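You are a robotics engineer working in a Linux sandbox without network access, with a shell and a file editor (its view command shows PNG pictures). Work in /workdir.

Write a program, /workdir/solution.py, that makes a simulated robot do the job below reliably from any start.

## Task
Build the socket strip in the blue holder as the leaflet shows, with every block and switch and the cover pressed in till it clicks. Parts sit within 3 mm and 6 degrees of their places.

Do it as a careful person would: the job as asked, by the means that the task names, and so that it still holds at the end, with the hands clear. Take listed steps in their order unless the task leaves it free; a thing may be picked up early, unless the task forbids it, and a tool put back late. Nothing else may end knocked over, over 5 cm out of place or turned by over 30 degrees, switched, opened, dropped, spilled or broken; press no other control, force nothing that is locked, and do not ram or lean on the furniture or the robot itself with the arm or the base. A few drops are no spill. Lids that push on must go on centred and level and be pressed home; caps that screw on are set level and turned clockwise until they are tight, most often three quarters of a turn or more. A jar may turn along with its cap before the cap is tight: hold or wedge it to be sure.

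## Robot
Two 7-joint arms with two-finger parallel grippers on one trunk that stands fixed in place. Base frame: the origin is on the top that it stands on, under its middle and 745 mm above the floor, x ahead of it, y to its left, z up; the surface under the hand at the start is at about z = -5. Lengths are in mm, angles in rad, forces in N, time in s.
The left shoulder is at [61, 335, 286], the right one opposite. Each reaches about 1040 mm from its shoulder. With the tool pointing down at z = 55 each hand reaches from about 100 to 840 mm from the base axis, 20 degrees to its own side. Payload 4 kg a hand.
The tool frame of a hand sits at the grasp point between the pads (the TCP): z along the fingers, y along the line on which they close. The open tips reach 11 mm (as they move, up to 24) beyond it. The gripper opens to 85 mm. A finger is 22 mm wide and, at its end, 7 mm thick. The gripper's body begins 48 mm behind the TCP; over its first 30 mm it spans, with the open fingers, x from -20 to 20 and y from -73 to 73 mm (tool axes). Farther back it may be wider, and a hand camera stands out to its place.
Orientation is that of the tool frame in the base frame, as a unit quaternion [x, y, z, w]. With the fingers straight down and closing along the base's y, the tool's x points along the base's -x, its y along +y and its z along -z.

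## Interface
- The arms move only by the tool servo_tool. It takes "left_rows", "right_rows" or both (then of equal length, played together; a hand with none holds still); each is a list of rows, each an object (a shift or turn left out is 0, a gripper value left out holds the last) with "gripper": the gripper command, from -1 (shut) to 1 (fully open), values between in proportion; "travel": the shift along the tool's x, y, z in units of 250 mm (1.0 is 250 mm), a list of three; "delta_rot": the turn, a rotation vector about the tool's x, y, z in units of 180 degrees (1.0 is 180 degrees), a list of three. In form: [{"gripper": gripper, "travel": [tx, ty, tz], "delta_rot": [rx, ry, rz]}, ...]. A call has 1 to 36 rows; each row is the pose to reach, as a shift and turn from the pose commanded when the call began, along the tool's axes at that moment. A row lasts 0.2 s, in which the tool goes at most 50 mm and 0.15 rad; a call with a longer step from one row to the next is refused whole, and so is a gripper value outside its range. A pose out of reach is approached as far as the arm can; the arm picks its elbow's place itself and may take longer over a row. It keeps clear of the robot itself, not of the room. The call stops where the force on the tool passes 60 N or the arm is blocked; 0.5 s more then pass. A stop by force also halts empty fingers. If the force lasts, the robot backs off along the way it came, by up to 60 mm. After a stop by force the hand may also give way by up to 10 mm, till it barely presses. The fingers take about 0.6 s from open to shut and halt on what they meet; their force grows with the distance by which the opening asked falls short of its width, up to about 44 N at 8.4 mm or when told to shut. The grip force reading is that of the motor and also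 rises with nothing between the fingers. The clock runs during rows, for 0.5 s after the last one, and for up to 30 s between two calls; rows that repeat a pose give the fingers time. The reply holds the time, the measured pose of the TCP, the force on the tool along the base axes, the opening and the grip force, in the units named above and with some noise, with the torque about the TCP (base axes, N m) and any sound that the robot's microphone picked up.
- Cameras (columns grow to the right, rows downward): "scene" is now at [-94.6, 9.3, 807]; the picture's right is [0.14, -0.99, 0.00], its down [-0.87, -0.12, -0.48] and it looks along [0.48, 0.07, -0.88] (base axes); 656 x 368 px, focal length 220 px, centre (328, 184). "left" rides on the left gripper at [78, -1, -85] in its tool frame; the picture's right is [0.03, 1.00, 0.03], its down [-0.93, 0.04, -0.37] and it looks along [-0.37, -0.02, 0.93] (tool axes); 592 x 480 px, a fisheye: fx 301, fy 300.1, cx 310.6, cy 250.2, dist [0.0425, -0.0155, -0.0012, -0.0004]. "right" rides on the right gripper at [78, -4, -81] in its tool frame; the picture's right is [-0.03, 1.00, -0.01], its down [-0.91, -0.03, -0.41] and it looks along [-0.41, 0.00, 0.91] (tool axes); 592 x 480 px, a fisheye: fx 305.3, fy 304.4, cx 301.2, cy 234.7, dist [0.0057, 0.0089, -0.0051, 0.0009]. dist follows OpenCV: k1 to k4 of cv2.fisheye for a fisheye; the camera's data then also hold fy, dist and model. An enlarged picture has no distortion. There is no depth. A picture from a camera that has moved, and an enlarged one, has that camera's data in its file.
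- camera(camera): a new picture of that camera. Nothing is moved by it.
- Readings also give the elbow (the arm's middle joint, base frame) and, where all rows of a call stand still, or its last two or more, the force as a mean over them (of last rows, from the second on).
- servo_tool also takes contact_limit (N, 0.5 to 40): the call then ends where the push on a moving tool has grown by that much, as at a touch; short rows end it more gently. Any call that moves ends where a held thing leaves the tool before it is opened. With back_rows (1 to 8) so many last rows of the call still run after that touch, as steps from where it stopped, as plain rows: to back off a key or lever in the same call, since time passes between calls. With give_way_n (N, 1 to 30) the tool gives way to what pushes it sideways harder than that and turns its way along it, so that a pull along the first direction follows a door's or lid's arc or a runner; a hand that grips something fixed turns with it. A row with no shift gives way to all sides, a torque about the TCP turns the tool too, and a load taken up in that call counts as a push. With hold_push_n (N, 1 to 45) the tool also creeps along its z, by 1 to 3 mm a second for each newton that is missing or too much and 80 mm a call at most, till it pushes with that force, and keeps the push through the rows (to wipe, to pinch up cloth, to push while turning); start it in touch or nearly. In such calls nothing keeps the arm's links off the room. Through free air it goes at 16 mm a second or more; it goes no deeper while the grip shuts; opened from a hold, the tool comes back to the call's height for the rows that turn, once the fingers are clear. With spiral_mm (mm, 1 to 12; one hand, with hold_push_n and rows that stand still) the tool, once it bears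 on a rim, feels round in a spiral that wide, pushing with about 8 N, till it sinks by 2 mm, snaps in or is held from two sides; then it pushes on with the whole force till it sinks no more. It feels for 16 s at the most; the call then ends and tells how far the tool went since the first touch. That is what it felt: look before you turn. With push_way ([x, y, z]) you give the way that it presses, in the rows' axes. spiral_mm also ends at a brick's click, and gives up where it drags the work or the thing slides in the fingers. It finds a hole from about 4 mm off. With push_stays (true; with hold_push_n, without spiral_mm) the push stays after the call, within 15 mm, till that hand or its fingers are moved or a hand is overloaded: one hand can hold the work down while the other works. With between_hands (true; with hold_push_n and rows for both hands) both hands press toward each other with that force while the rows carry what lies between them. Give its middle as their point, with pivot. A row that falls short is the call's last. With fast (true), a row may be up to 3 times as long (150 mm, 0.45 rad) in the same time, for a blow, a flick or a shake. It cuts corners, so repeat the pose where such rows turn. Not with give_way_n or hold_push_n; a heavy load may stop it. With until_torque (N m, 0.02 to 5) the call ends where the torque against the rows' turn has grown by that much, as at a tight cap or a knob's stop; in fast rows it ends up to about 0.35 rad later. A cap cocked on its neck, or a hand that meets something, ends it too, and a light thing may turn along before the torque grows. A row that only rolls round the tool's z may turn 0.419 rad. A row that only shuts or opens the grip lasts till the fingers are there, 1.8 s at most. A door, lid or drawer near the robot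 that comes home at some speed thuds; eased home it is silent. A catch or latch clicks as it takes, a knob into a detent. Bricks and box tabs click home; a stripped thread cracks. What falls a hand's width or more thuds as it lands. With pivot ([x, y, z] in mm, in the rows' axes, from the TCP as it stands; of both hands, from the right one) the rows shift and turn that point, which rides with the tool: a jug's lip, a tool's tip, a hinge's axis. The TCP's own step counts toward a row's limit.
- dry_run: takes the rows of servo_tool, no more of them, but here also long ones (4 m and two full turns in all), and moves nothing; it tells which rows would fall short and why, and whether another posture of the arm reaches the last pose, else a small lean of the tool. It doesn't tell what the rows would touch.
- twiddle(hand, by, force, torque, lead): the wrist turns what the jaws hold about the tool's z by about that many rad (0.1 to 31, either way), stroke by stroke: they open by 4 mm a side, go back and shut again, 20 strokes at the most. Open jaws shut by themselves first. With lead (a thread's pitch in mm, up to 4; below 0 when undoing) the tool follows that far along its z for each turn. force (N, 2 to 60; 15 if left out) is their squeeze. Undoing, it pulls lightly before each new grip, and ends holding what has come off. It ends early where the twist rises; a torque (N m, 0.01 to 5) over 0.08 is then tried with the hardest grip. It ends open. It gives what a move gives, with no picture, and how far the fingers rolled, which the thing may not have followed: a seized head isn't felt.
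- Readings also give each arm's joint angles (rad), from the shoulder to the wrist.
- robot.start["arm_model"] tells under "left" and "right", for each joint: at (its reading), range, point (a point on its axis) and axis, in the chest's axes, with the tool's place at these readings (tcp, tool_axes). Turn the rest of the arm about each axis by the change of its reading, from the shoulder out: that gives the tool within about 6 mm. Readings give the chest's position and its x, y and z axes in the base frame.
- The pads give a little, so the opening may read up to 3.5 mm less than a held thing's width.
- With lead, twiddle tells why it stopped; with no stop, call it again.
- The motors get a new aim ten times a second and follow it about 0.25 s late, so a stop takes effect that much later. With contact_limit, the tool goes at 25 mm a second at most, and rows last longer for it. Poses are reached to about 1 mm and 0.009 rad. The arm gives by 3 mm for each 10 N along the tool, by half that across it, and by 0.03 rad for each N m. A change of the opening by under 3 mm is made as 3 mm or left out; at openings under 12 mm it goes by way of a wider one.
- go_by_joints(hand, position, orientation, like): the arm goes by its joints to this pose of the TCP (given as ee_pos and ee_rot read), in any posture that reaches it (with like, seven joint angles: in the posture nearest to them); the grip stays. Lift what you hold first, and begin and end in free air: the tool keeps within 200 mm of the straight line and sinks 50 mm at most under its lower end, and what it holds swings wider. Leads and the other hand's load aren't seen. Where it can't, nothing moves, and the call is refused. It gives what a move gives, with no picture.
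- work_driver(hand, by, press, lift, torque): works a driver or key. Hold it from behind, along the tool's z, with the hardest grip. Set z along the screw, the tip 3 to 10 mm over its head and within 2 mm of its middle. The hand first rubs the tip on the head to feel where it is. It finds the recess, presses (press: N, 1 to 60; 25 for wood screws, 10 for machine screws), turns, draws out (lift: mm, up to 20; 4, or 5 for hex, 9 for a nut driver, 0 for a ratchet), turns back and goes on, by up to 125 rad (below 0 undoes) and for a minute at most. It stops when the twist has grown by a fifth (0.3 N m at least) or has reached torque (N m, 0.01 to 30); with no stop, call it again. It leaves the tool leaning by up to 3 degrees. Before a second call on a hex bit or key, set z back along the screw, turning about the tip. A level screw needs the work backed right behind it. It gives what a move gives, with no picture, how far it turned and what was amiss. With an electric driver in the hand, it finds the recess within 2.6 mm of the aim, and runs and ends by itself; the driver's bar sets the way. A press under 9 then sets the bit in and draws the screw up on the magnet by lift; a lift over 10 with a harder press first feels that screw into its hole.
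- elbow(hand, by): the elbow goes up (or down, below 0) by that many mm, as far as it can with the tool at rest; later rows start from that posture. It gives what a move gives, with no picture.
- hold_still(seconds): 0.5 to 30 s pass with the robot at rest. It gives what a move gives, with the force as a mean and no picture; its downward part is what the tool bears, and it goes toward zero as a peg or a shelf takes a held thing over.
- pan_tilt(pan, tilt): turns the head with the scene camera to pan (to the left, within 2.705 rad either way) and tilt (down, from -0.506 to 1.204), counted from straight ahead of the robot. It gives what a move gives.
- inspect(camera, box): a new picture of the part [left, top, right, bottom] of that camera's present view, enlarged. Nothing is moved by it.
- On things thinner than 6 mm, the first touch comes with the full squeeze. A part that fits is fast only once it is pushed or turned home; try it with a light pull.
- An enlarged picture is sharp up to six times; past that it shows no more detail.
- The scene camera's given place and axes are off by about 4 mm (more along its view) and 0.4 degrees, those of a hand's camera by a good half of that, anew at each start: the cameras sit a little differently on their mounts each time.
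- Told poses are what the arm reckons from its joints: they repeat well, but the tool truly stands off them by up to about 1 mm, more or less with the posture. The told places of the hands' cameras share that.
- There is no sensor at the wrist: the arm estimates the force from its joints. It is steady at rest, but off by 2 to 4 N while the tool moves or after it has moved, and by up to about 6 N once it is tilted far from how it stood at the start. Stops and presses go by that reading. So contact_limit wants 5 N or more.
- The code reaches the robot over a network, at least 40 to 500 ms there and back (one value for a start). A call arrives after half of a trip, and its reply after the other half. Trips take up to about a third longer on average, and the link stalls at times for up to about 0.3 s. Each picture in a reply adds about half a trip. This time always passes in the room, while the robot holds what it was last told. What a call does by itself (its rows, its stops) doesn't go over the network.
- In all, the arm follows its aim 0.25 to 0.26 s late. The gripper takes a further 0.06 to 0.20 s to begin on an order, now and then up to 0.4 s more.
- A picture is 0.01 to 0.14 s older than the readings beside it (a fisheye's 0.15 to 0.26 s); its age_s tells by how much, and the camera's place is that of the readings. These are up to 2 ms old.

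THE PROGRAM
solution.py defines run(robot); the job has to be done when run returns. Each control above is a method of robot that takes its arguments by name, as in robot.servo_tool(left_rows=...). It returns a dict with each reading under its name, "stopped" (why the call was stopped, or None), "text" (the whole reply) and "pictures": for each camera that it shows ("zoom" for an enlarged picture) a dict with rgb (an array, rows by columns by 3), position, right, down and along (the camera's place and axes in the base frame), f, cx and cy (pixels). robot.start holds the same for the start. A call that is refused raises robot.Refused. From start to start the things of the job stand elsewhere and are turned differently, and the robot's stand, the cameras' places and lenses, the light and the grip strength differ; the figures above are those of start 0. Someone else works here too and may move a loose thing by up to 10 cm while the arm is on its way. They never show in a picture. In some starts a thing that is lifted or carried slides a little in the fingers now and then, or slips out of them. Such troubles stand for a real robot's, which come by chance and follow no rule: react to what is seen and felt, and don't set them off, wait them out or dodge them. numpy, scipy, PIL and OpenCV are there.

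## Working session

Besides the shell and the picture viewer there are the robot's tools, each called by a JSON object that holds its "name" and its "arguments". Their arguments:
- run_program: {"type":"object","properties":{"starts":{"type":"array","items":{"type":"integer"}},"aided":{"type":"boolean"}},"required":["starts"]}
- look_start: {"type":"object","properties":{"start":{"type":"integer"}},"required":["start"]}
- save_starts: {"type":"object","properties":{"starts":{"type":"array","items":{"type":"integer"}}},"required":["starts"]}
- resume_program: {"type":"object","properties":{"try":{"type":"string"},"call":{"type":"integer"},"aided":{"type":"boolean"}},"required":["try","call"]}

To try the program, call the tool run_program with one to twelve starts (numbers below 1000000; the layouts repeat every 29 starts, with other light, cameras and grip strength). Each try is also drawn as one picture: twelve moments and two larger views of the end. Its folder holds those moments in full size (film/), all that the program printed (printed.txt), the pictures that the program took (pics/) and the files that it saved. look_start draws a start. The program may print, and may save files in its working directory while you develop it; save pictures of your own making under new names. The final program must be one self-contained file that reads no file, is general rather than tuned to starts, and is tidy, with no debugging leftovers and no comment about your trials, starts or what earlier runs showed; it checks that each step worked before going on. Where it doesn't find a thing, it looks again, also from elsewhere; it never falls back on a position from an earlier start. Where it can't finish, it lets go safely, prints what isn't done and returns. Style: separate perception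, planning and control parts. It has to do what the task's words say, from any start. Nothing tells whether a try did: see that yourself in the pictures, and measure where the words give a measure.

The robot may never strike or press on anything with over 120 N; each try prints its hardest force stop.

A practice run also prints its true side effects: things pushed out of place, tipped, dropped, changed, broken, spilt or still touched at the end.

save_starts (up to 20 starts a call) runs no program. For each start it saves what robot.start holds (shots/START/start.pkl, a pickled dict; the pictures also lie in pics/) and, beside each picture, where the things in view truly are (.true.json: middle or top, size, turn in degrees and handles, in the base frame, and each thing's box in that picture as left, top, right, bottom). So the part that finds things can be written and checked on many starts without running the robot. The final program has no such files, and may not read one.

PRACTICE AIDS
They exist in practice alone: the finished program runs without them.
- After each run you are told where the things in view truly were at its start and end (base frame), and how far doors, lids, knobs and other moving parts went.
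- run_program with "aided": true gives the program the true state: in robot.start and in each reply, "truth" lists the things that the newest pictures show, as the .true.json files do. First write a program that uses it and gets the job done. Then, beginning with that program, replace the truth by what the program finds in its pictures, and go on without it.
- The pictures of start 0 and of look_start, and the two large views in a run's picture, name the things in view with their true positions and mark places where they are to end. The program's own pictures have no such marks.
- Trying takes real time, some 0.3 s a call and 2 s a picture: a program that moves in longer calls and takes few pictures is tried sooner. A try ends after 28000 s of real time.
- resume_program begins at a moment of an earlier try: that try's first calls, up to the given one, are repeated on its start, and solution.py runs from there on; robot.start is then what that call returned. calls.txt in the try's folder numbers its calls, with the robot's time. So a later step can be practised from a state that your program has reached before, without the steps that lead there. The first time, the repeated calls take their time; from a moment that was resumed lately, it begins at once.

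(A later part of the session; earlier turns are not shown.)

```bash
cd /workdir && cat src/20_kit.py src/30_vision.py
```

```text
# ======================================================================
# Models: the kit (nominal sizes in mm; its true scale is measured)
# ======================================================================

SWITCH_COLOURS = ("red", "yellow", "green", "blue")
POCKETS = ("mains", "fuse", "breaker", "lamp") + ("switch", "outlet") * 4 + ("charger",)
FOOTPRINTS = {"mains": (22, 30), "fuse": (12, 28), "breaker": (18, 18), "lamp": (12, 12),
              "switch": (15, 24), "outlet": (38, 32), "charger": (20, 24)}
BODY_PAINTS = {"mains": "black", "fuse": "brown", "breaker": "grey", "lamp": "orange",
               "switch": "black", "outlet": "cream", "charger": "purple"}
KNOBS = {"breaker": (5, 5, 3), "lamp": (4, 4, 1.6), "switch": (5.7, 10, 3)}
BLOCK_TOP, CHAMFER, POCKET_WALL = 17.0, 1.1, 4.6
RAIL_HALF, COVER_HALF, RACK_HALF = (130, 1, 10), (182.8, 29.1, 16.5), (144.8, 34.1, 6.1)
DECK_HALF, HOLDER_HALF = (179.7, 26.05), (204.7, 40.8)
SLOT_Y, RACK_SLOT_Y, RACK_RAIL_Z = 22.2, 17.1, 7.5

# Heights in the base's frame, whose origin is the middle of its deck.
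RIM_Z, FLOOR_Z, HOLDER_Z, TABLE_Z = 1.41, -10.4, -9.06, -18.3

LEAFLET_HALF_WIDTH, LEAFLET_HEIGHT, LEAFLET_LEAN = 210.0, 297.0, np.radians(30)
LEAFLET_SWITCH_SPOTS = [(44, y, 0) for y in (-93, -116, -139.5, -163)]

# Hue (degrees) with its tolerance, range of saturation, range of brightness against the table's.
PAINTS = {"red": (357, 13, 0.3, 1, 0.5, 9), "yellow": (54, 10, 0.35, 1, 0.6, 9),
          "green": (137, 18, 0.3, 1, 0.4, 9), "blue": (222, 18, 0.3, 1, 0.4, 9),
          "purple": (265, 13, 0.25, 1, 0.4, 9), "orange": (23, 11, 0.35, 1, 0.9, 9),
          "brown": (16, 13, 0.22, 1, 0.25, 1.05), "wood": (32, 13, 0.3, 1, 0.5, 9),
          "cream": (52, 30, 0.09, 0.4, 0.6, 9), "black": (0, 180, 0, 0.25, 0, 0.65),
          "grey": (0, 180, 0, 0.13, 0.55, 1.8), "white": (0, 180, 0, 0.18, 1.25, 9)}


class Shape:
    """What a thing looks like (edges, marks, dabs of paint) and the room it takes (solids, body first).

    A dab is a point, the normal of its face and the name of a paint."""

    def __init__(self, solids, edges, dabs=(), marks=(), scale=1.0):
        self.solids = [box.scaled(scale) for box in solids]
        self.body, self.half = self.solids[0], self.solids[0].half
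        self.marks = Edges.join([Edges(), *marks]).placed(Pose(), scale)
        self.edges = Edges.join([*edges, *marks]).placed(Pose(), scale)
        self.dabs = np.array([[*np.multiply(point, scale), *normal, list(PAINTS).index(paint)]
                              for point, normal, paint in dabs]).reshape(-1, 7)

    def solids_at(self, pose):
        return [box.placed(pose) for box in self.solids]

    def edges_in(self, view, pose, edges=None):
        eye = pose.local(view.camera.p)
        edges = (self.edges if edges is None else edges).facing(eye)
        return edges[~self.body.grown(-CHAMFER).hides(eye, edges.points) & view.shows(pose(edges.points))]

    def dabs_in(self, view, pose):
        points, normals = self.dabs[:, :3], self.dabs[:, 3:6]
        eye = pose.local(view.camera.p)
        facing = (unit(eye - points) * normals).sum(1) > 0.25
        return self.dabs[facing & ~self.body.grown(-CHAMFER).hides(eye, points) & view.shows(pose(points))]


def pocket_middles():
    pitches = np.array([FOOTPRINTS[kind][0] + POCKET_WALL for kind in POCKETS])
    return np.cumsum(pitches) - pitches / 2 - pitches.sum() / 2


def pocket_outlines(z, margin):
    return [Edges.rectangle((x, 0, z), np.array(FOOTPRINTS[kind]) / 2 + margin, 3, bright=1)
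            for x, kind in zip(pocket_middles(), POCKETS)]


def upright_edges(half, step):
    return [Edges.line(np.multiply(half, (x, y, -1)), np.multiply(half, (x, y, 1)), step, (EX * x, EY * y))
            for x, y in product((1, -1), repeat=2)]


def block_marks(kind, half):
    """The details that tell a block's top from its foot."""
    top = EZ * BLOCK_TOP
    marks = {
        "mains": [Edges.circle(top + EY * y, radius, bright) for y in (4.4, -4.4)
                  for radius, bright in ((5.3, 1), (1.4, -1))],
        "fuse": [Edges.rectangle(top, (0.75, 8), 1.5, bright=1)],
        "breaker": [Edges.circle(top + EZ * 2.6, 4.9, raised=True)],
        "lamp": [Edges.circle(top + EZ * 1.3, 3.7, raised=True)],
        "switch": [Edges.rim(4, half[:2], 3, (0, 0))],
        "outlet": [Edges.circle(top + EY * y, 3, bright=1) for y in (9.1, -9.1)],
        "charger": [Edges.rectangle(top + EX * x, (1.6, 4.5), 1.5, bright=1) for x in (4.2, -4.2)],
    }[kind]
    contact = Edges.rectangle((0, 0, 0), (3, 5.5), 1.5)
    return marks + [contact.placed(Pose((0, side * half[1], -3.5), turn(-EX * side * QUARTER)))
                    for side in (1, -1) if kind != "lamp"]


def block_dabs(kind, colour, half):
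    dabs = []
    for axis, side in product(range(3), (1, -1)):
        normal = np.eye(3)[axis] * side
        for a, b in product((-0.55, 0.55), repeat=2):
            point = np.insert([a, b], axis, side) * half
            dabs.append((point, normal, colour if colour and point[2] > 4 else BODY_PAINTS[kind]))
        if kind == "breaker":
            dabs += [(EZ * (BLOCK_TOP + 1.7) + normal * (3, 3, 1), normal, "red")] * 3
    return dabs


def block_shape(kind, colour, scale):
    half = np.array([*np.divide(FOOTPRINTS[kind], 2), BLOCK_TOP])
    edges = upright_edges(half - EZ * CHAMFER, 2)
    for end in (1, -1):
        edges += [Edges.rim(end * (BLOCK_TOP - CHAMFER), half[:2], 2, (0, end * QUARTER / 2)),
                  Edges.rim(end * BLOCK_TOP, half[:2] - CHAMFER, 2, (end * QUARTER / 2, end * QUARTER))]
    solids = [Box(Pose(), half)] + ([Box(Pose(EZ * BLOCK_TOP), KNOBS[kind])] if kind in KNOBS else [])
    return Shape(solids, edges, block_dabs(kind, colour, half), block_marks(kind, half), scale)


def base_shape(scale):
    edges = pocket_outlines(0.3, 0.35) + [Edges.rectangle(EZ * 0, DECK_HALF, 4, bright=-1),
                                          Edges.rectangle(EZ * HOLDER_Z, HOLDER_HALF, 3)]
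    edges += [Edges.rectangle((0, y, -0.9), (130.7, 1.35), 6, bright=1) for y in (SLOT_Y, -SLOT_Y)]
    dabs = [(point, EZ, "blue") for point in Edges.rectangle(EZ * HOLDER_Z, (198, 36.5), 25).points]
    solids = [Box(Pose(EZ * (TABLE_Z + top) / 2), (*half, (top - TABLE_Z) / 2))
              for half, top in ((DECK_HALF, 0), (HOLDER_HALF, HOLDER_Z))]
    return Shape(solids, edges, dabs, scale=scale)


def cover_shape(scale):
    *half, top = COVER_HALF
    edges = [Edges.rectangle(EZ * top, half, 3, bright=-1), Edges.rim(-top, half, 6, (0, -QUARTER))]
    dabs = [((x, y, top), EZ, "white") for x, y in product(pocket_middles(), (23, -23))]
    dabs += [((x, 0, top), EZ, "black") for x in pocket_middles()]
    return Shape([Box(Pose(), COVER_HALF)], edges, dabs, pocket_outlines(top, 0.7), scale)


def rail_shape(scale):
    *half, top = RAIL_HALF
    ends = [Edges.line((x, -0.7, top), (x, 0.7, top), 0.2) for x in (half[0], -half[0])]
    edges = [Edges.rim(top, half, 4, (0, QUARTER)), *upright_edges(RAIL_HALF, 2), *ends]
    return Shape([Box(Pose(), RAIL_HALF)], edges, scale=scale)


def rack_shape(scale):
    *half, top = RACK_HALF
    dabs = [((x, y, top), EZ, "wood") for x, y in product(np.linspace(-138, 138, 12), (28, -28))]
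    edges = [Edges.rectangle(EZ * top, half, 4), Edges.rim(-top, half, 4, (0, -QUARTER))]
    return Shape([Box(Pose(), RACK_HALF)], edges, dabs, scale=scale)


def leaflet_shape():
    """Origin in the middle of its foot, x up the sheet, z out of its face."""
    w, h = LEAFLET_HALF_WIDTH, LEAFLET_HEIGHT
    edges = [Edges.rectangle((h / 2, 0, 0), (h / 2, w), 6)]
    edges += [Edges.line((x, -w + 9, 0), (x, w - 9, 0), 12) for x in (7, 93, 180, 267)]
    edges += [Edges.line((93, y, 0), (267, y, 0), 12) for y in (-201, -100, 0, 101, 201)]
    prop = Box.between((0, -w, -h * np.sin(LEAFLET_LEAN) * 1.8), (h / 2, w, 0))
    return Shape([Box.between((0, -w, -60), (h, w, 0)), prop], edges)


# ======================================================================
# Perception: pictures and edge fitting
# ======================================================================

DIRECTIONS = 8


class View:
    """A picture with the pose of its camera (x right, y down, z along) and the boxes that block it."""

    def __init__(self, picture, camera=None, blockers=(), source="scene"):
        self.camera, self.source = camera or self.told_pose(picture), source
        self.blockers = list(blockers)
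        self.f = np.array([picture["f"], picture.get("fy", picture["f"])], float)
        self.centre = np.array([picture["cx"], picture["cy"]], float) - 0.5
        self.dist = picture.get("dist") if picture.get("model") == "fisheye" else None
        self.rgb = np.asarray(picture["rgb"], np.float32)
        self.size = np.array(self.rgb.shape[1::-1])
        self.softened = {}

    @staticmethod
    def told_pose(picture):
        u, _, vt = np.linalg.svd(np.array([picture[k] for k in ("right", "down", "along")]).T)
        return Pose(picture["position"], u @ vt)

    def project(self, points):
        local = self.camera.local(points)
        if self.dist is None:
            return local[..., :2] / np.maximum(local[..., 2:], 1.0) * self.f + self.centre
        radius = np.linalg.norm(local[..., :2], axis=-1, keepdims=True) + 1e-9
        angle = np.arctan2(radius, local[..., 2:])
        bent = angle * (1 + sum(k * np.minimum(angle, 1.3) ** (2 * i + 2) for i, k in enumerate(self.dist)))
        return local[..., :2] / radius * bent * self.f + self.centre

    def on_level(self, pixels, z):
        """Where the rays of these (undistorted) pixels meet the height z."""
        flat = (np.asarray(pixels, float) - self.centre) / self.f
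        rays = np.concatenate([flat, np.ones_like(flat[..., :1])], -1) @ self.camera.R.T
        return self.camera.p + rays * (z - self.camera.p[2]) / np.minimum(rays[..., 2:], -1e-3)

    def density(self, point):
        """Pixels to a millimetre at this point."""
        return self.f[0] / max(self.camera.local(point)[2], 1.0)

    def shows(self, points, border=2):
        pixels = self.project(points)
        seen = ((pixels >= border) & (pixels <= self.size - 1 - border)).all(-1)
        for box in self.blockers:
            seen &= ~box.hides(self.camera.p, points)
        return seen

    def colours(self, points):
        return sample(self.rgb, self.project(points))

    @cached_property
    def tones(self):
        """Hue, saturation and brightness, with the table's grey taken as neutral and as brightness 1."""
        rgb = cv2.GaussianBlur(self.rgb, (0, 0), 0.7) + 1
        some = rgb[::4, ::4].reshape(-1, 3)
        some, grey = some[some.max(1) > 0.3 * np.percentile(some, 90)], np.ones(3)
        for tolerance in (0.25, 0.12, 0.08):
            tint = 1 - (some / grey).min(1) / (some / grey).max(1)
            grey = np.median(some[tint <= max(tolerance, np.percentile(tint, 10))], 0)
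        return cv2.split(cv2.cvtColor(rgb / grey.astype(np.float32), cv2.COLOR_RGB2HSV))

    @cached_property
    def paints(self):
        """For each paint a map of how much each pixel looks like it, from 0 to 255."""
        hue, saturation, brightness = self.tones
        maps = []
        for middle, tolerance, dull, vivid, dark, light in PAINTS.values():
            excess = [(np.abs((hue - middle + 180) % 360 - 180) - tolerance) / 10,
                      (dull - saturation) / (0.6 * dull + 0.01), (saturation - vivid) / 0.12,
                      (dark - brightness) / 0.3, (brightness - light) / 0.3]
            maps.append(np.prod([np.clip(1 - e, 0, 1) for e in excess], 0))
        return (255 * np.array(maps)).astype(np.uint8)

    @cached_property
    def slopes(self):
        """For each direction a map of how clearly an edge faces that way, from 0 to 255."""
        smooth = cv2.GaussianBlur(np.log(self.rgb + 40), (0, 0), 1.0)
        dx, dy = (cv2.Sobel(smooth, -1, *order, scale=0.125) for order in ((1, 0), (0, 1)))
        xx, xy, yy = (dx * dx).sum(-1), (dx * dy).sum(-1), (dy * dy).sum(-1)
        maps = []
        for angle in np.arange(DIRECTIONS) * np.pi / DIRECTIONS:
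            across = xx * np.cos(angle) ** 2 + xy * np.sin(2 * angle) + yy * np.sin(angle) ** 2
            maps.append((across / (xx + yy + 0.01 ** 2)) ** 4)
        return (255 * np.array(maps)).astype(np.uint8)

    def evidence(self, slack):
        """Paint and edge maps in one stack, softened so that they forgive a miss by slack pixels."""
        slack = max(1, int(round(slack)))
        if slack not in self.softened:
            brush = cv2.getStructuringElement(cv2.MORPH_ELLIPSE, (slack + 1 | 1,) * 2)
            maps = [*self.paints, *(cv2.dilate(slope, brush) for slope in self.slopes)]
            self.softened = {slack: np.array([cv2.GaussianBlur(m, (0, 0), 0.5 * slack) for m in maps])}
        return self.softened[slack]

    def read(self, maps, channels, points):
        u, v = np.moveaxis(np.clip(self.project(points) + 0.5, 0, self.size - 1).astype(int), -1, 0)
        return maps[channels.astype(int), v, u] / 255

    def trace(self, edges, pose):
        """Pixels and unit normals of a model's edges; the normals point to the brighter side."""
        pixels = self.project(pose(edges.points))
        along = unit(self.project(pose(edges.points + 0.5 * edges.tangents)) - pixels)
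        normals = along[:, ::-1] * [1, -1]
        side = ((self.project(pose(edges.points + 0.5 * edges.bright)) - pixels) * normals).sum(1)
        return pixels, normals * np.where(side < 0, -1, 1)[:, None]


def sample(image, pixels):
    grid = np.asarray(pixels, np.float32).reshape(len(pixels), -1, 2)
    values = cv2.remap(image, grid, None, cv2.INTER_LINEAR, borderMode=cv2.BORDER_REPLICATE)
    return values.reshape(np.shape(pixels)[:-1] + image.shape[2:])


def match_edges(view, edges, pose, reach):
    """For each model point the sharp edge that crosses its normal within reach (mm):
    its pixel, the normal and a weight from 0 (none found) to 1."""
    pixels, normals = view.trace(edges, pose)
    span = max(2.0, reach * view.density(pose(edges.points.mean(0))))
    steps = np.arange(-int(span) - 5, int(span) + 6)
    line = pixels[:, None] + steps[None, :, None] * normals[:, None]
    sideways = (normals[:, ::-1] * [1, -1])[:, None]
    profile = sum(sample(view.rgb, line + k * sideways) for k in (-2, -1, 0, 1, 2)) / 5
    profile = np.log(profile + 40)
    slope = profile[:, 2:] - profile[:, :-2]
    sharp = slope[:, 3:-3] - (slope[:, :-6] + slope[:, 6:]) / 2
    slope = slope[:, 3:-3]
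    strength = np.maximum((sharp * unit(slope)).sum(-1), 0)
    strength = np.minimum(strength, np.linalg.norm(slope, axis=-1))
    strength[edges.bright.any(1)[:, None] & (slope.sum(-1) < 0)] = 0
    before, here, after = strength[:, :-2], strength[:, 1:-1], strength[:, 2:]
    steps = steps[5:-5]
    clear = here ** 2 / (here ** 2 + 0.06 ** 2) * ((here >= before) & (here > after))
    rows = np.arange(len(pixels))
    best = (clear * here ** 0.25 * np.exp(-0.7 * (steps / span) ** 2)).argmax(1)
    a, b, c = before[rows, best], here[rows, best], after[rows, best]
    offset = steps[best] + np.clip((a - c) / (2 * (a - 2 * b + c) - 1e-9), -0.5, 0.5)
    return pixels + offset[:, None] * normals, normals, clear[rows, best]


def fit_edges(views, model, place, spread, reaches):
    """Robust fit of a model to the edges in several views.

    model(i, x) gives the visible edges for view i with their pose, place(i, x, points) puts model
    points into the world. The parameters x have zero mean and this spread. Returns x and the share
    of the model's points that lie on an edge."""
    spread = np.maximum(np.array(spread, float), 1e-6)
    x, share = np.zeros(len(spread)), 0.0
    for reach in reaches:
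        matches = []
        for i, view in enumerate(views):
            edges, pose = model(i, x)
            if len(edges):
                moved = Edges(edges.rows.copy())
                moved.points[:] = pose.local(place(i, x, edges.points))
                density = view.density(pose(edges.points.mean(0)))
                matches.append((i, edges.points, max(0.7, 0.25 * reach * density),
                                *match_edges(view, moved, pose, reach)))
        if not matches:
            return x, 0.0

        def misses(at):
            return np.concatenate([((views[i].project(place(i, at, points)) - found) * normals).sum(1) / slack
                                   for i, points, slack, found, normals, _ in matches])

        clear = np.concatenate([match[-1] for match in matches])
        miss = misses(x)
        slopes = np.stack([(misses(x + 0.01 * step) - miss) / 0.01 for step in np.diag(spread)], 1)
        change = np.zeros(len(x))
        for loosen in (4, 2, 1, 1, 1):
            weight = clear / (1 + ((miss + slopes @ change) / loosen) ** 2) ** 2
            weighted = slopes.T * weight
            change = -np.linalg.solve(weighted @ slopes + np.eye(len(x)), weighted @ miss + x / spread)
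        x = x + change * spread
        share = float(np.mean(clear * (np.abs(misses(x)) < 1.5)))
    return x, share


def fit_pose(views, shape, pose, spread, reaches):
    """Refines the pose of a shape; the spread is along and about the shape's own axes."""
    def model(i, x):
        return shape.edges_in(views[i], pose.nudged(x)), pose.nudged(x)

    x, share = fit_edges(views, model, lambda i, x, points: pose.nudged(x)(points), spread, reaches)
    return pose.nudged(x), share
```

```bash
cd /workdir && cat src/35_search.py src/50_space.py src/60_arm.py; cat /tmp/e.py; cat dev/common.py
```

```text
# ======================================================================
# Perception: finding things
# ======================================================================

TABLE_LOW, TABLE_HIGH = np.array([-40, -620]), np.array([680, 780])


def table_places(step, z, low=TABLE_LOW, high=TABLE_HIGH):
    return grid(np.arange(low[0], high[0], step), np.arange(low[1], high[1], step), [z])[:, :, 0]


def yaws(step, span=2 * np.pi):
    return [turn(EZ * angle) for angle in np.arange(0, span - 1e-6, np.radians(step))]


def sharpest(views, point, count):
    showing = [view for view in views if view.shows(point[None], 15 * view.density(point))[0]]
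    return sorted(showing, key=lambda view: -view.density(point))[:count]


def paint_cover(views, paint, places):
    """For each place the largest share of a paint that any view shows there."""
    channel = np.array(list(PAINTS).index(paint))
    return np.max([view.read(view.paints, channel, places) * view.shows(places) for view in views], 0)


def placement_scores(view, shape, rests, places, slack):
    """How well the shape fits a view for each rest (a pose over the origin) at each of some close places."""
    middle = places.mean(0)
    maps = view.evidence(slack * view.density(view.camera(EZ * view.camera.p[2])))
    scores = np.zeros((len(rests), len(places)))
    for score, rest in zip(scores, rests):
        pose = rest.moved(middle)
        eye = pose.local(view.camera.p)
        edges = shape.edges.facing(eye)
        edges = edges[::int(len(edges) ** 0.6 / 6) + 1]
        dabs = shape.dabs[shape.dabs[:, 3:6] @ unit(eye) > 0.25]
        directions = np.round(heading(view.trace(edges, pose)[1].T) * DIRECTIONS / np.pi) % DIRECTIONS
        for channels, points in ((len(PAINTS) + directions, edges.points), (dabs[:, 6], dabs[:, :3])):
            if len(points):
                score += view.read(maps, channels, rest(points) + places[:, None]).mean(1) / 2
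    return scores


def rough_poses(views, shape, rests, places, slack, count):
    """The best few placements of a shape, each from another patch of the places."""
    found = []
    patches = np.unique(places[:, :2] // 70, axis=0, return_inverse=True)[1].ravel()
    for patch in np.unique(patches):
        near = places[patches == patch]
        chosen = sharpest(views, near.mean(0), 3)
        if chosen:
            scores = np.mean([placement_scores(view, shape, rests, near, slack) for view in chosen], 0)
            rest, place = np.unravel_index(scores.argmax(), scores.shape)
            found.append((scores.max(), rests[rest].moved(near[place])))
    return [pose for _, pose in sorted(found, key=lambda entry: -entry[0])[:count]]


def fit_level(views, shape, pose, reaches, rise=0.0):
    """Refines the pose of a thing that rests on a level top."""
    shift, swivel = 2 * reaches[0], 2 * reaches[0] / np.linalg.norm(shape.half)

    def posed(x):
        return pose.turned(EZ * x[3]).moved(x[:3])

    x, share = fit_edges(views, lambda i, x: (shape.edges_in(views[i], posed(x)), posed(x)),
                         lambda i, x, points: posed(x)(points), (shift, shift, rise, swivel), reaches)
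    return posed(x), share


def likeness(views, shape, pose):
    """From 0 to 1, how well both the outline and the colours in the views agree with a pose."""
    hits, colours = [[0.0]], [[0.5]]
    for view in views:
        edges, dabs = shape.edges_in(view, pose), shape.dabs_in(view, pose)
        if len(edges):
            hits.append(match_edges(view, edges, pose, 0.6)[2])
        colours.append(view.read(view.paints, dabs[:, 6], pose(dabs[:, :3])))
    return np.concatenate(hits).mean() * (0.2 + 0.8 * np.concatenate(colours).mean())


# ======================================================================
# Planning: free space and ways through it
# ======================================================================

CARRY_HEIGHT = 90.0
SIGHT_LINE = unit((-0.25, 0, 1))


class Space:
    """The room that one arm has among solids, clutter and its own stand."""

    def __init__(self, chain, solids, clutter, table_z):
        self.chain, self.clutter, self.table_z = chain, clutter, table_z
        self.origins = np.array([box.pose.p for box in solids])[:, None]
        self.axes = np.array([box.pose.R for box in solids])
        self.halves = np.array([box.half for box in solids])[:, None]
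        self.radii = np.array([box.radius for box in solids])[:, None]

    def to_solids(self, points, which=slice(None)):
        d = np.abs((points - self.origins[which]) @ self.axes[which]) - self.halves[which]
        return np.linalg.norm(np.maximum(d, 0), axis=-1) + np.minimum(d.max(-1), 0) - self.radii[which]

    def room(self, balls):
        """The least gap between these balls and anything else; gaps over 30 mm are not told apart."""
        points, radii = balls[:, :3], balls[:, 3]
        middle = points.mean(0, keepdims=True)
        near = self.to_solids(middle)[:, 0] < (np.linalg.norm(points - middle, axis=1) + radii).max() + 30
        gaps = np.minimum(self.to_solids(points, near).min(0, initial=np.inf), self.clutter.distance(points))
        return min((gaps - radii).min(), 30.0)

    def clearance(self, q, opening, load=None):
        """The least gap round the hand, the forearm and a load (points in the tool's frame)."""
        elbow, wrist, tool = self.chain.links(q)
        hand = hand_balls(round(opening))
        if load is not None:
            hand = np.concatenate([as_balls(load, 0), hand])
        hand = np.column_stack([tool(hand[:, :3]), hand[:, 3]])
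        if (hand[:, 2] - hand[:, 3]).min() < self.table_z + 1.5:
            return -1.0
        arm = as_balls(np.concatenate([np.linspace(wrist, elbow, 6), [(elbow + self.chain.shoulder) / 2]]), 55)
        own = min((box.distance(hand[:, :3]) - hand[:, 3]).min() for box in self.chain.stand(q))
        slim = hand[:, 3] < 10
        return min(own, self.room(hand[slim]), self.room(np.concatenate([hand[~slim], arm])))

    def along(self, poses, bend, opening, load=None, least=0.0):
        """The least clearance on straight lines through these tool poses; -1 if under least or out of reach."""
        stops = poses[:1] + [a.towards(b, share) for a, b in zip(poses, poses[1:])
                             for share in np.linspace(0, 1, int(a.gap(b)[0] / 18) + 2)[1:]]
        postures = [self.chain.posture(pose, bend) for pose in stops]
        if any(q is None for q in postures) or np.abs(postures[0] - postures[-1]).max() > 1.3:
            return -1.0
        gaps = []
        for q in postures:
            gaps.append(self.clearance(q, opening, load))
            if gaps[-1] < least:
                return -1.0
        return min(gaps)

    def lifted(self, tool):
        return tool.raised(max(0.0, self.table_z + CARRY_HEIGHT - tool(FINGERTIPS)[2]))

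    def way(self, start, goal, opening, load=None):
        """Postures that lead from start to goal with the joints turning evenly in between, or None."""
        a, b = (self.chain.tool(q)(FINGERTIPS) for q in (start, goal))
        aside = unit(np.cross(EZ, b - a + 1e-3))
        least = min(8.0, *(self.clearance(q, opening, load) - 1 for q in (start, goal)))
        for rise, bulge, count in product((0, 60, 150, 260), (0, 90, -90, 200, -200), (1, 2, 4, 7)):
            if count == 1 and (rise or bulge):
                continue
            shares = (1 - np.cos(np.linspace(0, np.pi, count + 1))) / 2 if rise else np.linspace(0, 1, count + 1)
            stops = [self.chain.with_tips_at(start + (goal - start) * share,
                                             a + (b - a) * share + EZ * rise + aside * bulge * np.sin(np.pi * share))
                     for share in shares[1:-1]] + [goal]
            postures = [q for here, there in zip([start] + stops, stops)
                        for q in np.linspace(here, there, int(np.abs(there - here) @ JOINT_LEVERS / 25) + 2)[1:]]
            heights = [self.chain.tool(q)(FINGERTIPS)[2] for q in postures]
            if min(a[2], b[2]) - 15 < min(heights) and max(heights) < max(a[2], b[2]) + rise + 30 and all(
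                    self.clearance(q, opening, load) > least for q in postures[::5] + postures):
                return stops
        return None


def viewpoint(mount, eye, target, yaw=0.0):
    """The tool pose from which the hand's camera looks from eye at target, past the fingers."""
    upright = turn(EZ * yaw) @ FINGERS_DOWN
    R = swing(upright @ SIGHT_LINE, unit(np.subtract(target, eye))) @ upright
    return Pose(eye - R @ mount.p, R)


# ======================================================================
# Control: one arm
# ======================================================================

class Setback(Exception):
    """A step did not work out."""


class Arm:
    """Moves one arm and keeps track of its commanded pose (aim) and of its readings."""

    def __init__(self, robot, side):
        self.robot, self.side, self.chain = robot, side, Chain(side)
        self.take(robot.start)
        self.aim = self.tool
        self.lens = robot.camera(camera=side)["pictures"][side]
        self.mount = self.told_mount = self.tool.inverse() @ View.told_pose(self.lens)

    def take(self, reply):
        position, rotation, joints, force, self.opening = (
            reply[f"{self.side}_{name}"] for name in ("ee_pos", "ee_rot", "joint angles", "wrist_force", "width"))
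        self.tool = Pose(position, Rotation.from_quat(rotation).as_matrix())
        self.q, self.force = np.array(joints) * self.chain.signs, np.array(force)
        self.opening = min(max(self.opening, 0.0), FULL_OPENING + 0.5)
        self.heard = str(reply.get("heard") or "")

    def play(self, poses, **options):
        """Runs one row to each pose; tells whether the arm got through them."""
        for first in range(0, len(poses), 36):
            batch = poses[first:first + 36]
            steps = [self.aim.inverse() @ pose for pose in batch]
            rows = [{"travel": (step.p / 250).tolist(), "delta_rot": (rotvec_of(step.R) / np.pi).tolist()}
                    for step in steps]
            reply = self.robot.servo_tool(**{f"{self.side}_rows": rows}, **options)
            self.take(reply)
            if reply["stopped"] or "out of reach" in reply["text"]:
                self.aim = self.tool
                return False
            self.aim = batch[-1]
        return True

    def move(self, *poses, pace=18.0, **options):
        """Goes in straight lines through these poses, pace mm a row."""
        rows = []
        for a, b in zip((self.aim, *poses), poses):
            distance, angle = a.gap(b)
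            count = int(max(distance / pace, angle / 0.08)) + 1
            rows += [a.towards(b, (k + 1) / count) for k in range(count)]
        return self.play(rows, **options)

    def feel(self, pose):
        """Goes to a pose slowly and stops at a touch."""
        return self.move(pose, pace=5.0, contact_limit=10.0)

    def settle(self, pose):
        """Takes out what the arm misses a pose by."""
        for _ in range(3):
            distance, angle = self.tool.gap(pose)
            if distance < 0.45 and angle < 0.004:
                return
            self.aim = pose.towards(self.tool, 0.8)
            self.play([pose, pose])

    def travel(self, postures):
        """Goes through these postures; tells whether the arm arrived."""
        for q in postures:
            pose = self.chain.tool(q)
            try:
                reply = self.robot.go_by_joints(hand=self.side, position=pose.p.tolist(),
                                                orientation=Rotation.from_matrix(pose.R).as_quat().tolist(),
                                                like=(q * self.chain.signs).tolist())
                self.take(reply)
                self.aim, arrived = pose, not reply["stopped"]
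            except self.robot.Refused:
                arrived = self.move(pose)
            if not arrived or self.tool.gap(pose)[0] > 6:
                self.aim = self.tool
                return False
        return True

    def grip(self, opening):
        rows = [{"gripper": 2 * min(opening, FULL_OPENING) / FULL_OPENING - 1}]
        self.take(self.robot.servo_tool(**{f"{self.side}_rows": rows}))

    def rest(self):
        self.take(self.robot.hold_still(seconds=0.5))

    def picture(self, box, blockers=()):
        self.rest()
        picture = self.robot.inspect(camera=self.side, box=[int(edge) for edge in box])["pictures"]["zoom"]
        self.tool = View.told_pose(picture) @ self.told_mount.inverse()
        fingers = [finger.grown(0.7).placed(self.tool) for finger in finger_boxes(self.opening)]
        return View(picture, self.tool @ self.mount, [*fingers, *self.chain.stand(self.q), *blockers], self.side)

    def look(self, points, blockers=()):
        """An enlarged view that takes in these points."""
        lens = View(self.lens, self.tool @ self.mount)
        pixels = np.clip(lens.project(points), 50, lens.size - 50)
        middle, half = (pixels.min(0) + pixels.max(0)) / 2, np.maximum(np.ptp(pixels, axis=0) / 2, 50)
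        return self.picture([*(middle - half), *(middle + half)], blockers)


import pickle,time
class NoClutter:
    def distance(s,p): return p[:,2]-270
STATIONS={"right":[((330,-60),(350,-170)),((220,-130),(170,-50)),((300,-380),(330,-220)),((300,-600),(280,-420))],
          "left":[((330,130),(370,130)),((220,130),(170,20)),((330,400),(330,400)),((240,620),(240,480))]}
def run(robot):
    arms={h:Arm(robot,h) for h in('right','left')}; out=dict(views=[],cal={},truth=[]); 
    ins=robot.inspect
    class W:
        Refused=robot.Refused
        def __getattr__(s,k):
            def f(**kw):
                r=getattr(robot,k)(**kw); out['truth']+=r.get('truth',[]) ; return r
            return f
    for a in arms.values(): a.robot=W(); a.move(a.aim.raised(max(0,345-a.aim.p[2])))
    def go(a,e,t):
        o=[b for b in arms.values() if b is not a][0]; sp=Space(a.chain,MAST+o.chain.solids(o.q),NoClutter(),0)
        T=viewpoint(a.mount,np.array([*e,430.]),(*t,0)); w=sp.way(a.q,a.chain.posture(T,1),85); print(len(w),a.travel(w),end='; '); return MAST+o.chain.solids(o.q)
    go(arms['left'],*STATIONS['left'][-1])
    for h,a in arms.items():
        for i,st in enumerate(STATIONS[h]):
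            bl=go(a,*st)
            if i==0:
                v=a.look(a.tool(pad_edges(85).points*[1.5,1.15,1.3])); out['cal'][h]=(v,a.tool,a.opening,a.mount)
            out['views'].append(a.picture([130,30,470,330],bl))
    r=robot.pan_tilt(pan=0.15,tilt=1.1); v=View(robot.camera(camera='scene')['pictures']['scene']); bl=MAST+[b for a in arms.values() for b in a.chain.solids(a.q)]
    out['plain']=v
    for x,y in((380,380),(380,-180),(120,300),(120,-230),(640,60)):
        c=v.project(np.array([x,y,0.])); half=v.size/2*v.f[0]/(900 if x<600 else 560); c=np.clip(c,half,v.size-half)
        out['views'].append(View(W().inspect(camera='scene',box=[int(k) for k in(*(c-half),*(c+half))])['pictures']['zoom'],blockers=bl))
    def flat(o):
        if isinstance(o,(View,Pose,Box)): 
            d={k:flat(x) for k,x in o.__dict__.items()}
            if 'rgb' in d: d['rgb']=d['rgb'].astype(np.uint8)
            return dict(d,__c=type(o).__name__)
        if isinstance(o,dict): return {k:flat(x) for k,x in o.items()}
        if isinstance(o,(list,tuple)): return [flat(x) for x in o]
        return o
    pickle.dump(flat(out),open('survey.pkl','wb'))
import glob,pickle,json,sys,os,time
_src=''.join(open(f).read() for f in sorted(glob.glob('/workdir/src/*.py')))
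open('/tmp/whole.py','w').write(_src)
exec(compile(_src,'/tmp/whole.py','exec'))
np.set_printoptions(precision=2,suppress=True,linewidth=170)
def L(f): 
    p=pickle.load(open(f,'rb'))['pictures']; return p.get('zoom') or list(p.values())[0]
def draw(img,view,pts,col=(0,255,0),r=1):
    for u,v in view.project(pts): 
        if abs(u)<5000 and abs(v)<5000: cv2.circle(img,(int(round(u*8)),int(round(v*8))),int(r*8),col,-1,cv2.LINE_AA,3)
    return img
def img(view): return np.ascontiguousarray(view.rgb.clip(0,255).astype(np.uint8))
def mont(ims,n,out='/tmp/m.png',sc=1,names=None):
    H=max(i.shape[0] for i in ims); W=max(i.shape[1] for i in ims); t=[]
    for k,i in enumerate(ims):
        a=np.zeros((H,W,3),np.uint8); a[:i.shape[0],:i.shape[1]]=i if i.ndim==3 else i[...,None]
        a=cv2.resize(a,None,fx=sc,fy=sc,interpolation=cv2.INTER_AREA if sc<1 else cv2.INTER_CUBIC)
        if names: cv2.putText(a,str(names[k]),(3,14),0,0.45,(0,0,0),3);cv2.putText(a,str(names[k]),(3,14),0,0.45,(255,255,0),1)
        t.append(a)
    while len(t)%n: t.append(t[0]*0)
    cv2.imwrite(out,np.vstack([np.hstack(t[i:i+n]) for i in range(0,len(t),n)])[...,::-1])
def tri(obs):
    A=np.zeros((3,3)); b=np.zeros(3); rays=[]
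    for v,px in obs:
        d=unit(v.camera.R@np.append((np.array(px,float)-v.centre)/v.f,1)); M=np.eye(3)-np.outer(d,d); A+=M; b+=M@v.camera.p; rays.append((M,v.camera.p))
    p=np.linalg.solve(A,b); return p,max(np.linalg.norm(M@(p-c)) for M,c in rays)
def drawbox(im,v,box,col=(0,255,0)):
    c=v.project(box.corners())
    for i in range(8):
        for j in(1,2,4):
            if not i&j and np.abs(c[[i,i|j]]).max()<5000: cv2.line(im,tuple((c[i]*8).astype(int).tolist()),tuple((c[i|j]*8).astype(int).tolist()),col,1,cv2.LINE_AA,3)
    return im
def truth_of(d):
    th={}
    for r in [v[2] for v in d['views']]+[d['zoom'],d['scene']]:
        for t in r.get('truth',[]): th[(t['name'],tuple(t['centre']))]=t
    return list(th.values())
def unflat(o):
    if isinstance(o,dict):
        d={k:unflat(x) for k,x in o.items()}
        if '__c' in d:
            c=globals()[d.pop('__c')]; r=c.__new__(c); r.__dict__.update(d)
            if 'rgb' in d: r.rgb=r.rgb.astype(np.float32); r.softened={}
            return r
        return d
    if isinstance(o,list): return [unflat(x) for x in o]
    return o
def U(f): return unflat(pickle.load(open(f,'rb')))
```

{"name": "run_program", "arguments": {"starts": [0,1,2,3], "aided": true}}

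```text
start 0: the program ran to its end; ended at 68 s after 40 calls; force stops 0; side effects: none; picture: runs/013_start0/film.png
truly, at the start (base frame, mm): brass contact rail middle [342.0, 380.0, 8.0], turned -92.0 degrees; brass contact rail middle [374.0, 379.0, 8.0], turned -92.0 degrees; mains connector middle [399.0, 567.0, 5.0], turned -165.0 degrees; fuse carrier middle [393.0, 150.0, 0.0], turned -99.0 degrees; overload breaker middle [470.0, 101.0, 3.0], turned -153.0 degrees; pilot lamp middle [485.0, -109.0, 0.0], turned -103.0 degrees; red rocker switch middle [334.0, 207.0, 2.0], turned -47.0 degrees; outlet block middle [68.0, 111.0, 11.0], turned -10.0 degrees; yellow rocker switch middle [379.0, -64.0, 2.0], turned -51.0 degrees; outlet block middle [148.0, -165.0, 11.0], turned -98.0 degrees; green rocker switch middle [400.0, -137.0, 2.0], turned 53.0 degrees; outlet block middle [133.0, 141.0, 11.0], turned -52.0 degrees; blue rocker switch middle [465.0, 8.0, 2.0], turned 140.0 degrees; outlet block middle [225.0, -19.0, 11.0], turned -11.0 degrees; charger block middle [222.0, 77.0, 4.0], turned 39.0 degrees; socket strip cover middle [460.0, 321.0, 10.0], turned -88.0 degrees
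truly, at the end (base frame, mm): brass contact rail middle [342.0, 380.0, 8.0], turned -92.0 degrees; brass contact rail middle [374.0, 379.0, 8.0], turned -92.0 degrees; mains connector middle [399.0, 567.0, 5.0], turned -165.0 degrees; fuse carrier middle [393.0, 150.0, 0.0], turned -99.0 degrees; overload breaker middle [470.0, 101.0, 3.0], turned -153.0 degrees; pilot lamp middle [485.0, -109.0, 0.0], turned -103.0 degrees; red rocker switch middle [334.0, 207.0, 2.0], turned -47.0 degrees; outlet block middle [68.0, 111.0, 11.0], turned -10.0 degrees; yellow rocker switch middle [379.0, -64.0, 2.0], turned -51.0 degrees; outlet block middle [148.0, -165.0, 11.0], turned -98.0 degrees; green rocker switch middle [400.0, -137.0, 2.0], turned 53.0 degrees; outlet block middle [133.0, 141.0, 11.0], turned -52.0 degrees; blue rocker switch middle [465.0, 8.0, 2.0], turned 140.0 degrees; outlet block middle [225.0, -19.0, 11.0], turned -11.0 degrees; charger block middle [222.0, 77.0, 4.0], turned 39.0 degrees; socket strip cover middle [460.0, 321.0, 10.0], turned -88.0 degrees
1 True; 1 True; 1 True; 1 True; 1 True; 1 True; 1 True; 1 True; 1 True;

start 1: the program ran to its end; ended at 73 s after 40 calls; force stops 0; side effects: none; picture: runs/013_start1/film.png
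truly, at the start (base frame, mm): brass contact rail middle [243.0, 428.0, 8.0], turned -84.0 degrees; brass contact rail middle [278.0, 432.0, 8.0], turned -84.0 degrees; mains connector middle [237.0, -13.0, 5.0], turned -63.0 degrees; fuse carrier middle [171.0, -132.0, 0.0], turned 11.0 degrees; overload breaker middle [391.0, -10.0, 3.0], turned -178.0 degrees; pilot lamp middle [200.0, 73.0, 0.0], turned 57.0 degrees; red rocker switch middle [75.0, 69.0, 1.0], turned 137.0 degrees; outlet block middle [294.0, 199.0, 11.0], turned -149.0 degrees; yellow rocker switch middle [445.0, -68.0, 1.0], turned 169.0 degrees; outlet block middle [356.0, 61.0, 11.0], turned 96.0 degrees; green rocker switch middle [274.0, 244.0, 1.0], turned -159.0 degrees; outlet block middle [550.0, -79.0, 11.0], turned 176.0 degrees; blue rocker switch middle [181.0, 161.0, 1.0], turned -27.0 degrees; outlet block middle [290.0, 74.0, 11.0], turned -91.0 degrees; charger block middle [292.0, 657.0, 4.0], turned 26.0 degrees; socket strip cover middle [354.0, 411.0, 10.0], turned -80.0 degrees
truly, at the end (base frame, mm): brass contact rail middle [243.0, 428.0, 8.0], turned -84.0 degrees; brass contact rail middle [278.0, 432.0, 8.0], turned -84.0 degrees; mains connector middle [237.0, -13.0, 5.0], turned -63.0 degrees; fuse carrier middle [171.0, -132.0, 0.0], turned 11.0 degrees; overload breaker middle [391.0, -10.0, 3.0], turned -178.0 degrees; pilot lamp middle [200.0, 73.0, 0.0], turned 57.0 degrees; red rocker switch middle [75.0, 69.0, 1.0], turned 137.0 degrees; outlet block middle [294.0, 199.0, 11.0], turned -149.0 degrees; yellow rocker switch middle [445.0, -68.0, 1.0], turned 169.0 degrees; outlet block middle [356.0, 61.0, 11.0], turned 96.0 degrees; green rocker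 switch middle [274.0, 244.0, 1.0], turned -159.0 degrees; outlet block middle [550.0, -79.0, 11.0], turned 176.0 degrees; blue rocker switch middle [181.0, 161.0, 1.0], turned -27.0 degrees; outlet block middle [290.0, 74.0, 11.0], turned -91.0 degrees; charger block middle [292.0, 657.0, 4.0], turned 26.0 degrees; socket strip cover middle [354.0, 411.0, 10.0], turned -80.0 degrees
1 True; 1 True; 1 True; 1 True; 1 True; 1 True; 1 True; 1 True; 1 True;

start 2: the program ran to its end; ended at 69 s after 40 calls; force stops 0; side effects: none; picture: runs/013_start2/film.png
truly, at the start (base frame, mm): brass contact rail middle [335.0, 375.0, 5.0], turned -95.0 degrees; brass contact rail middle [369.0, 372.0, 5.0], turned -95.0 degrees; mains connector middle [259.0, 12.0, 2.0], turned 93.0 degrees; fuse carrier middle [201.0, 99.0, -3.0], turned 175.0 degrees; overload breaker middle [431.0, -59.0, 0.0], turned -179.0 degrees; pilot lamp middle [143.0, -86.0, -3.0], turned -152.0 degrees; red rocker switch middle [325.0, -101.0, -1.0], turned -99.0 degrees; outlet block middle [502.0, 401.0, 8.0], turned -8.0 degrees; yellow rocker switch middle [376.0, 110.0, -1.0], turned 105.0 degrees; outlet block middle [19.0, 145.0, 8.0], turned -100.0 degrees; green rocker switch middle [312.0, 83.0, -1.0], turned 38.0 degrees; outlet block middle [459.0, -216.0, 8.0], turned 100.0 degrees; blue rocker switch middle [462.0, 14.0, -1.0], turned 50.0 degrees; outlet block middle [427.0, 147.0, 8.0], turned -51.0 degrees; charger block middle [531.0, -95.0, 1.0], turned 138.0 degrees; socket strip cover middle [426.0, 387.0, 8.0], turned -92.0 degrees
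truly, at the end (base frame, mm): brass contact rail middle [335.0, 375.0, 5.0], turned -95.0 degrees; brass contact rail middle [369.0, 372.0, 5.0], turned -95.0 degrees; mains connector middle [259.0, 12.0, 2.0], turned 93.0 degrees; fuse carrier middle [201.0, 99.0, -3.0], turned 175.0 degrees; overload breaker middle [431.0, -59.0, 0.0], turned -179.0 degrees; pilot lamp middle [143.0, -86.0, -3.0], turned -152.0 degrees; red rocker switch middle [325.0, -101.0, -1.0], turned -99.0 degrees; outlet block middle [502.0, 401.0, 8.0], turned -8.0 degrees; yellow rocker switch middle [376.0, 110.0, -1.0], turned 105.0 degrees; outlet block middle [19.0, 145.0, 8.0], turned -100.0 degrees; green rocker switch middle [312.0, 83.0, -1.0], turned 38.0 degrees; outlet block middle [459.0, -216.0, 8.0], turned 100.0 degrees; blue rocker switch middle [462.0, 14.0, -1.0], turned 50.0 degrees; outlet block middle [427.0, 147.0, 8.0], turned -51.0 degrees; charger block middle [531.0, -95.0, 1.0], turned 138.0 degrees; socket strip cover middle [426.0, 387.0, 8.0], turned -92.0 degrees
1 True; 1 True; 1 True; 1 True; 1 True; 1 True; 1 True; 1 True; 1 True;

start 3: the program ran to its end; ended at 68 s after 40 calls; force stops 0; side effects: none; picture: runs/013_start3/film.png
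truly, at the start (base frame, mm): brass contact rail middle [344.0, 375.0, 14.0], turned -90.0 degrees; brass contact rail middle [379.0, 375.0, 14.0], turned -90.0 degrees; mains connector middle [314.0, 63.0, 11.0], turned -177.0 degrees; fuse carrier middle [125.0, 259.0, 6.0], turned 95.0 degrees; overload breaker middle [329.0, -5.0, 9.0], turned -92.0 degrees; pilot lamp middle [189.0, 211.0, 6.0], turned -130.0 degrees; red rocker switch middle [415.0, 179.0, 7.0], turned 42.0 degrees; outlet block middle [349.0, 592.0, 17.0], turned -36.0 degrees; yellow rocker switch middle [465.0, 34.0, 7.0], turned 62.0 degrees; outlet block middle [107.0, 77.0, 17.0], turned -179.0 degrees; green rocker switch middle [410.0, 122.0, 7.0], turned -162.0 degrees; outlet block middle [473.0, -236.0, 17.0], turned -148.0 degrees; blue rocker switch middle [197.0, 109.0, 7.0], turned -113.0 degrees; outlet block middle [247.0, -1.0, 17.0], turned -82.0 degrees; charger block middle [331.0, 140.0, 10.0], turned -144.0 degrees; socket strip cover middle [466.0, 411.0, 16.0], turned -96.0 degrees
truly, at the end (base frame, mm): brass contact rail middle [344.0, 375.0, 14.0], turned -90.0 degrees; brass contact rail middle [379.0, 375.0, 14.0], turned -90.0 degrees; mains connector middle [314.0, 63.0, 11.0], turned -177.0 degrees; fuse carrier middle [125.0, 259.0, 6.0], turned 95.0 degrees; overload breaker middle [329.0, -5.0, 9.0], turned -92.0 degrees; pilot lamp middle [189.0, 211.0, 6.0], turned -130.0 degrees; red rocker switch middle [415.0, 179.0, 7.0], turned 42.0 degrees; outlet block middle [349.0, 592.0, 17.0], turned -36.0 degrees; yellow rocker switch middle [465.0, 34.0, 7.0], turned 62.0 degrees; outlet block middle [107.0, 77.0, 17.0], turned -179.0 degrees;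 green rocker switch middle [410.0, 122.0, 7.0], turned -162.0 degrees; outlet block middle [473.0, -236.0, 17.0], turned -148.0 degrees; blue rocker switch middle [197.0, 109.0, 7.0], turned -113.0 degrees; outlet block middle [247.0, -1.0, 17.0], turned -82.0 degrees; charger block middle [331.0, 140.0, 10.0], turned -144.0 degrees; socket strip cover middle [466.0, 411.0, 16.0], turned -96.0 degrees
1 True; 1 True; 1 True; 1 True; 1 True; 1 True; 1 True; 1 True; 1 True;
```

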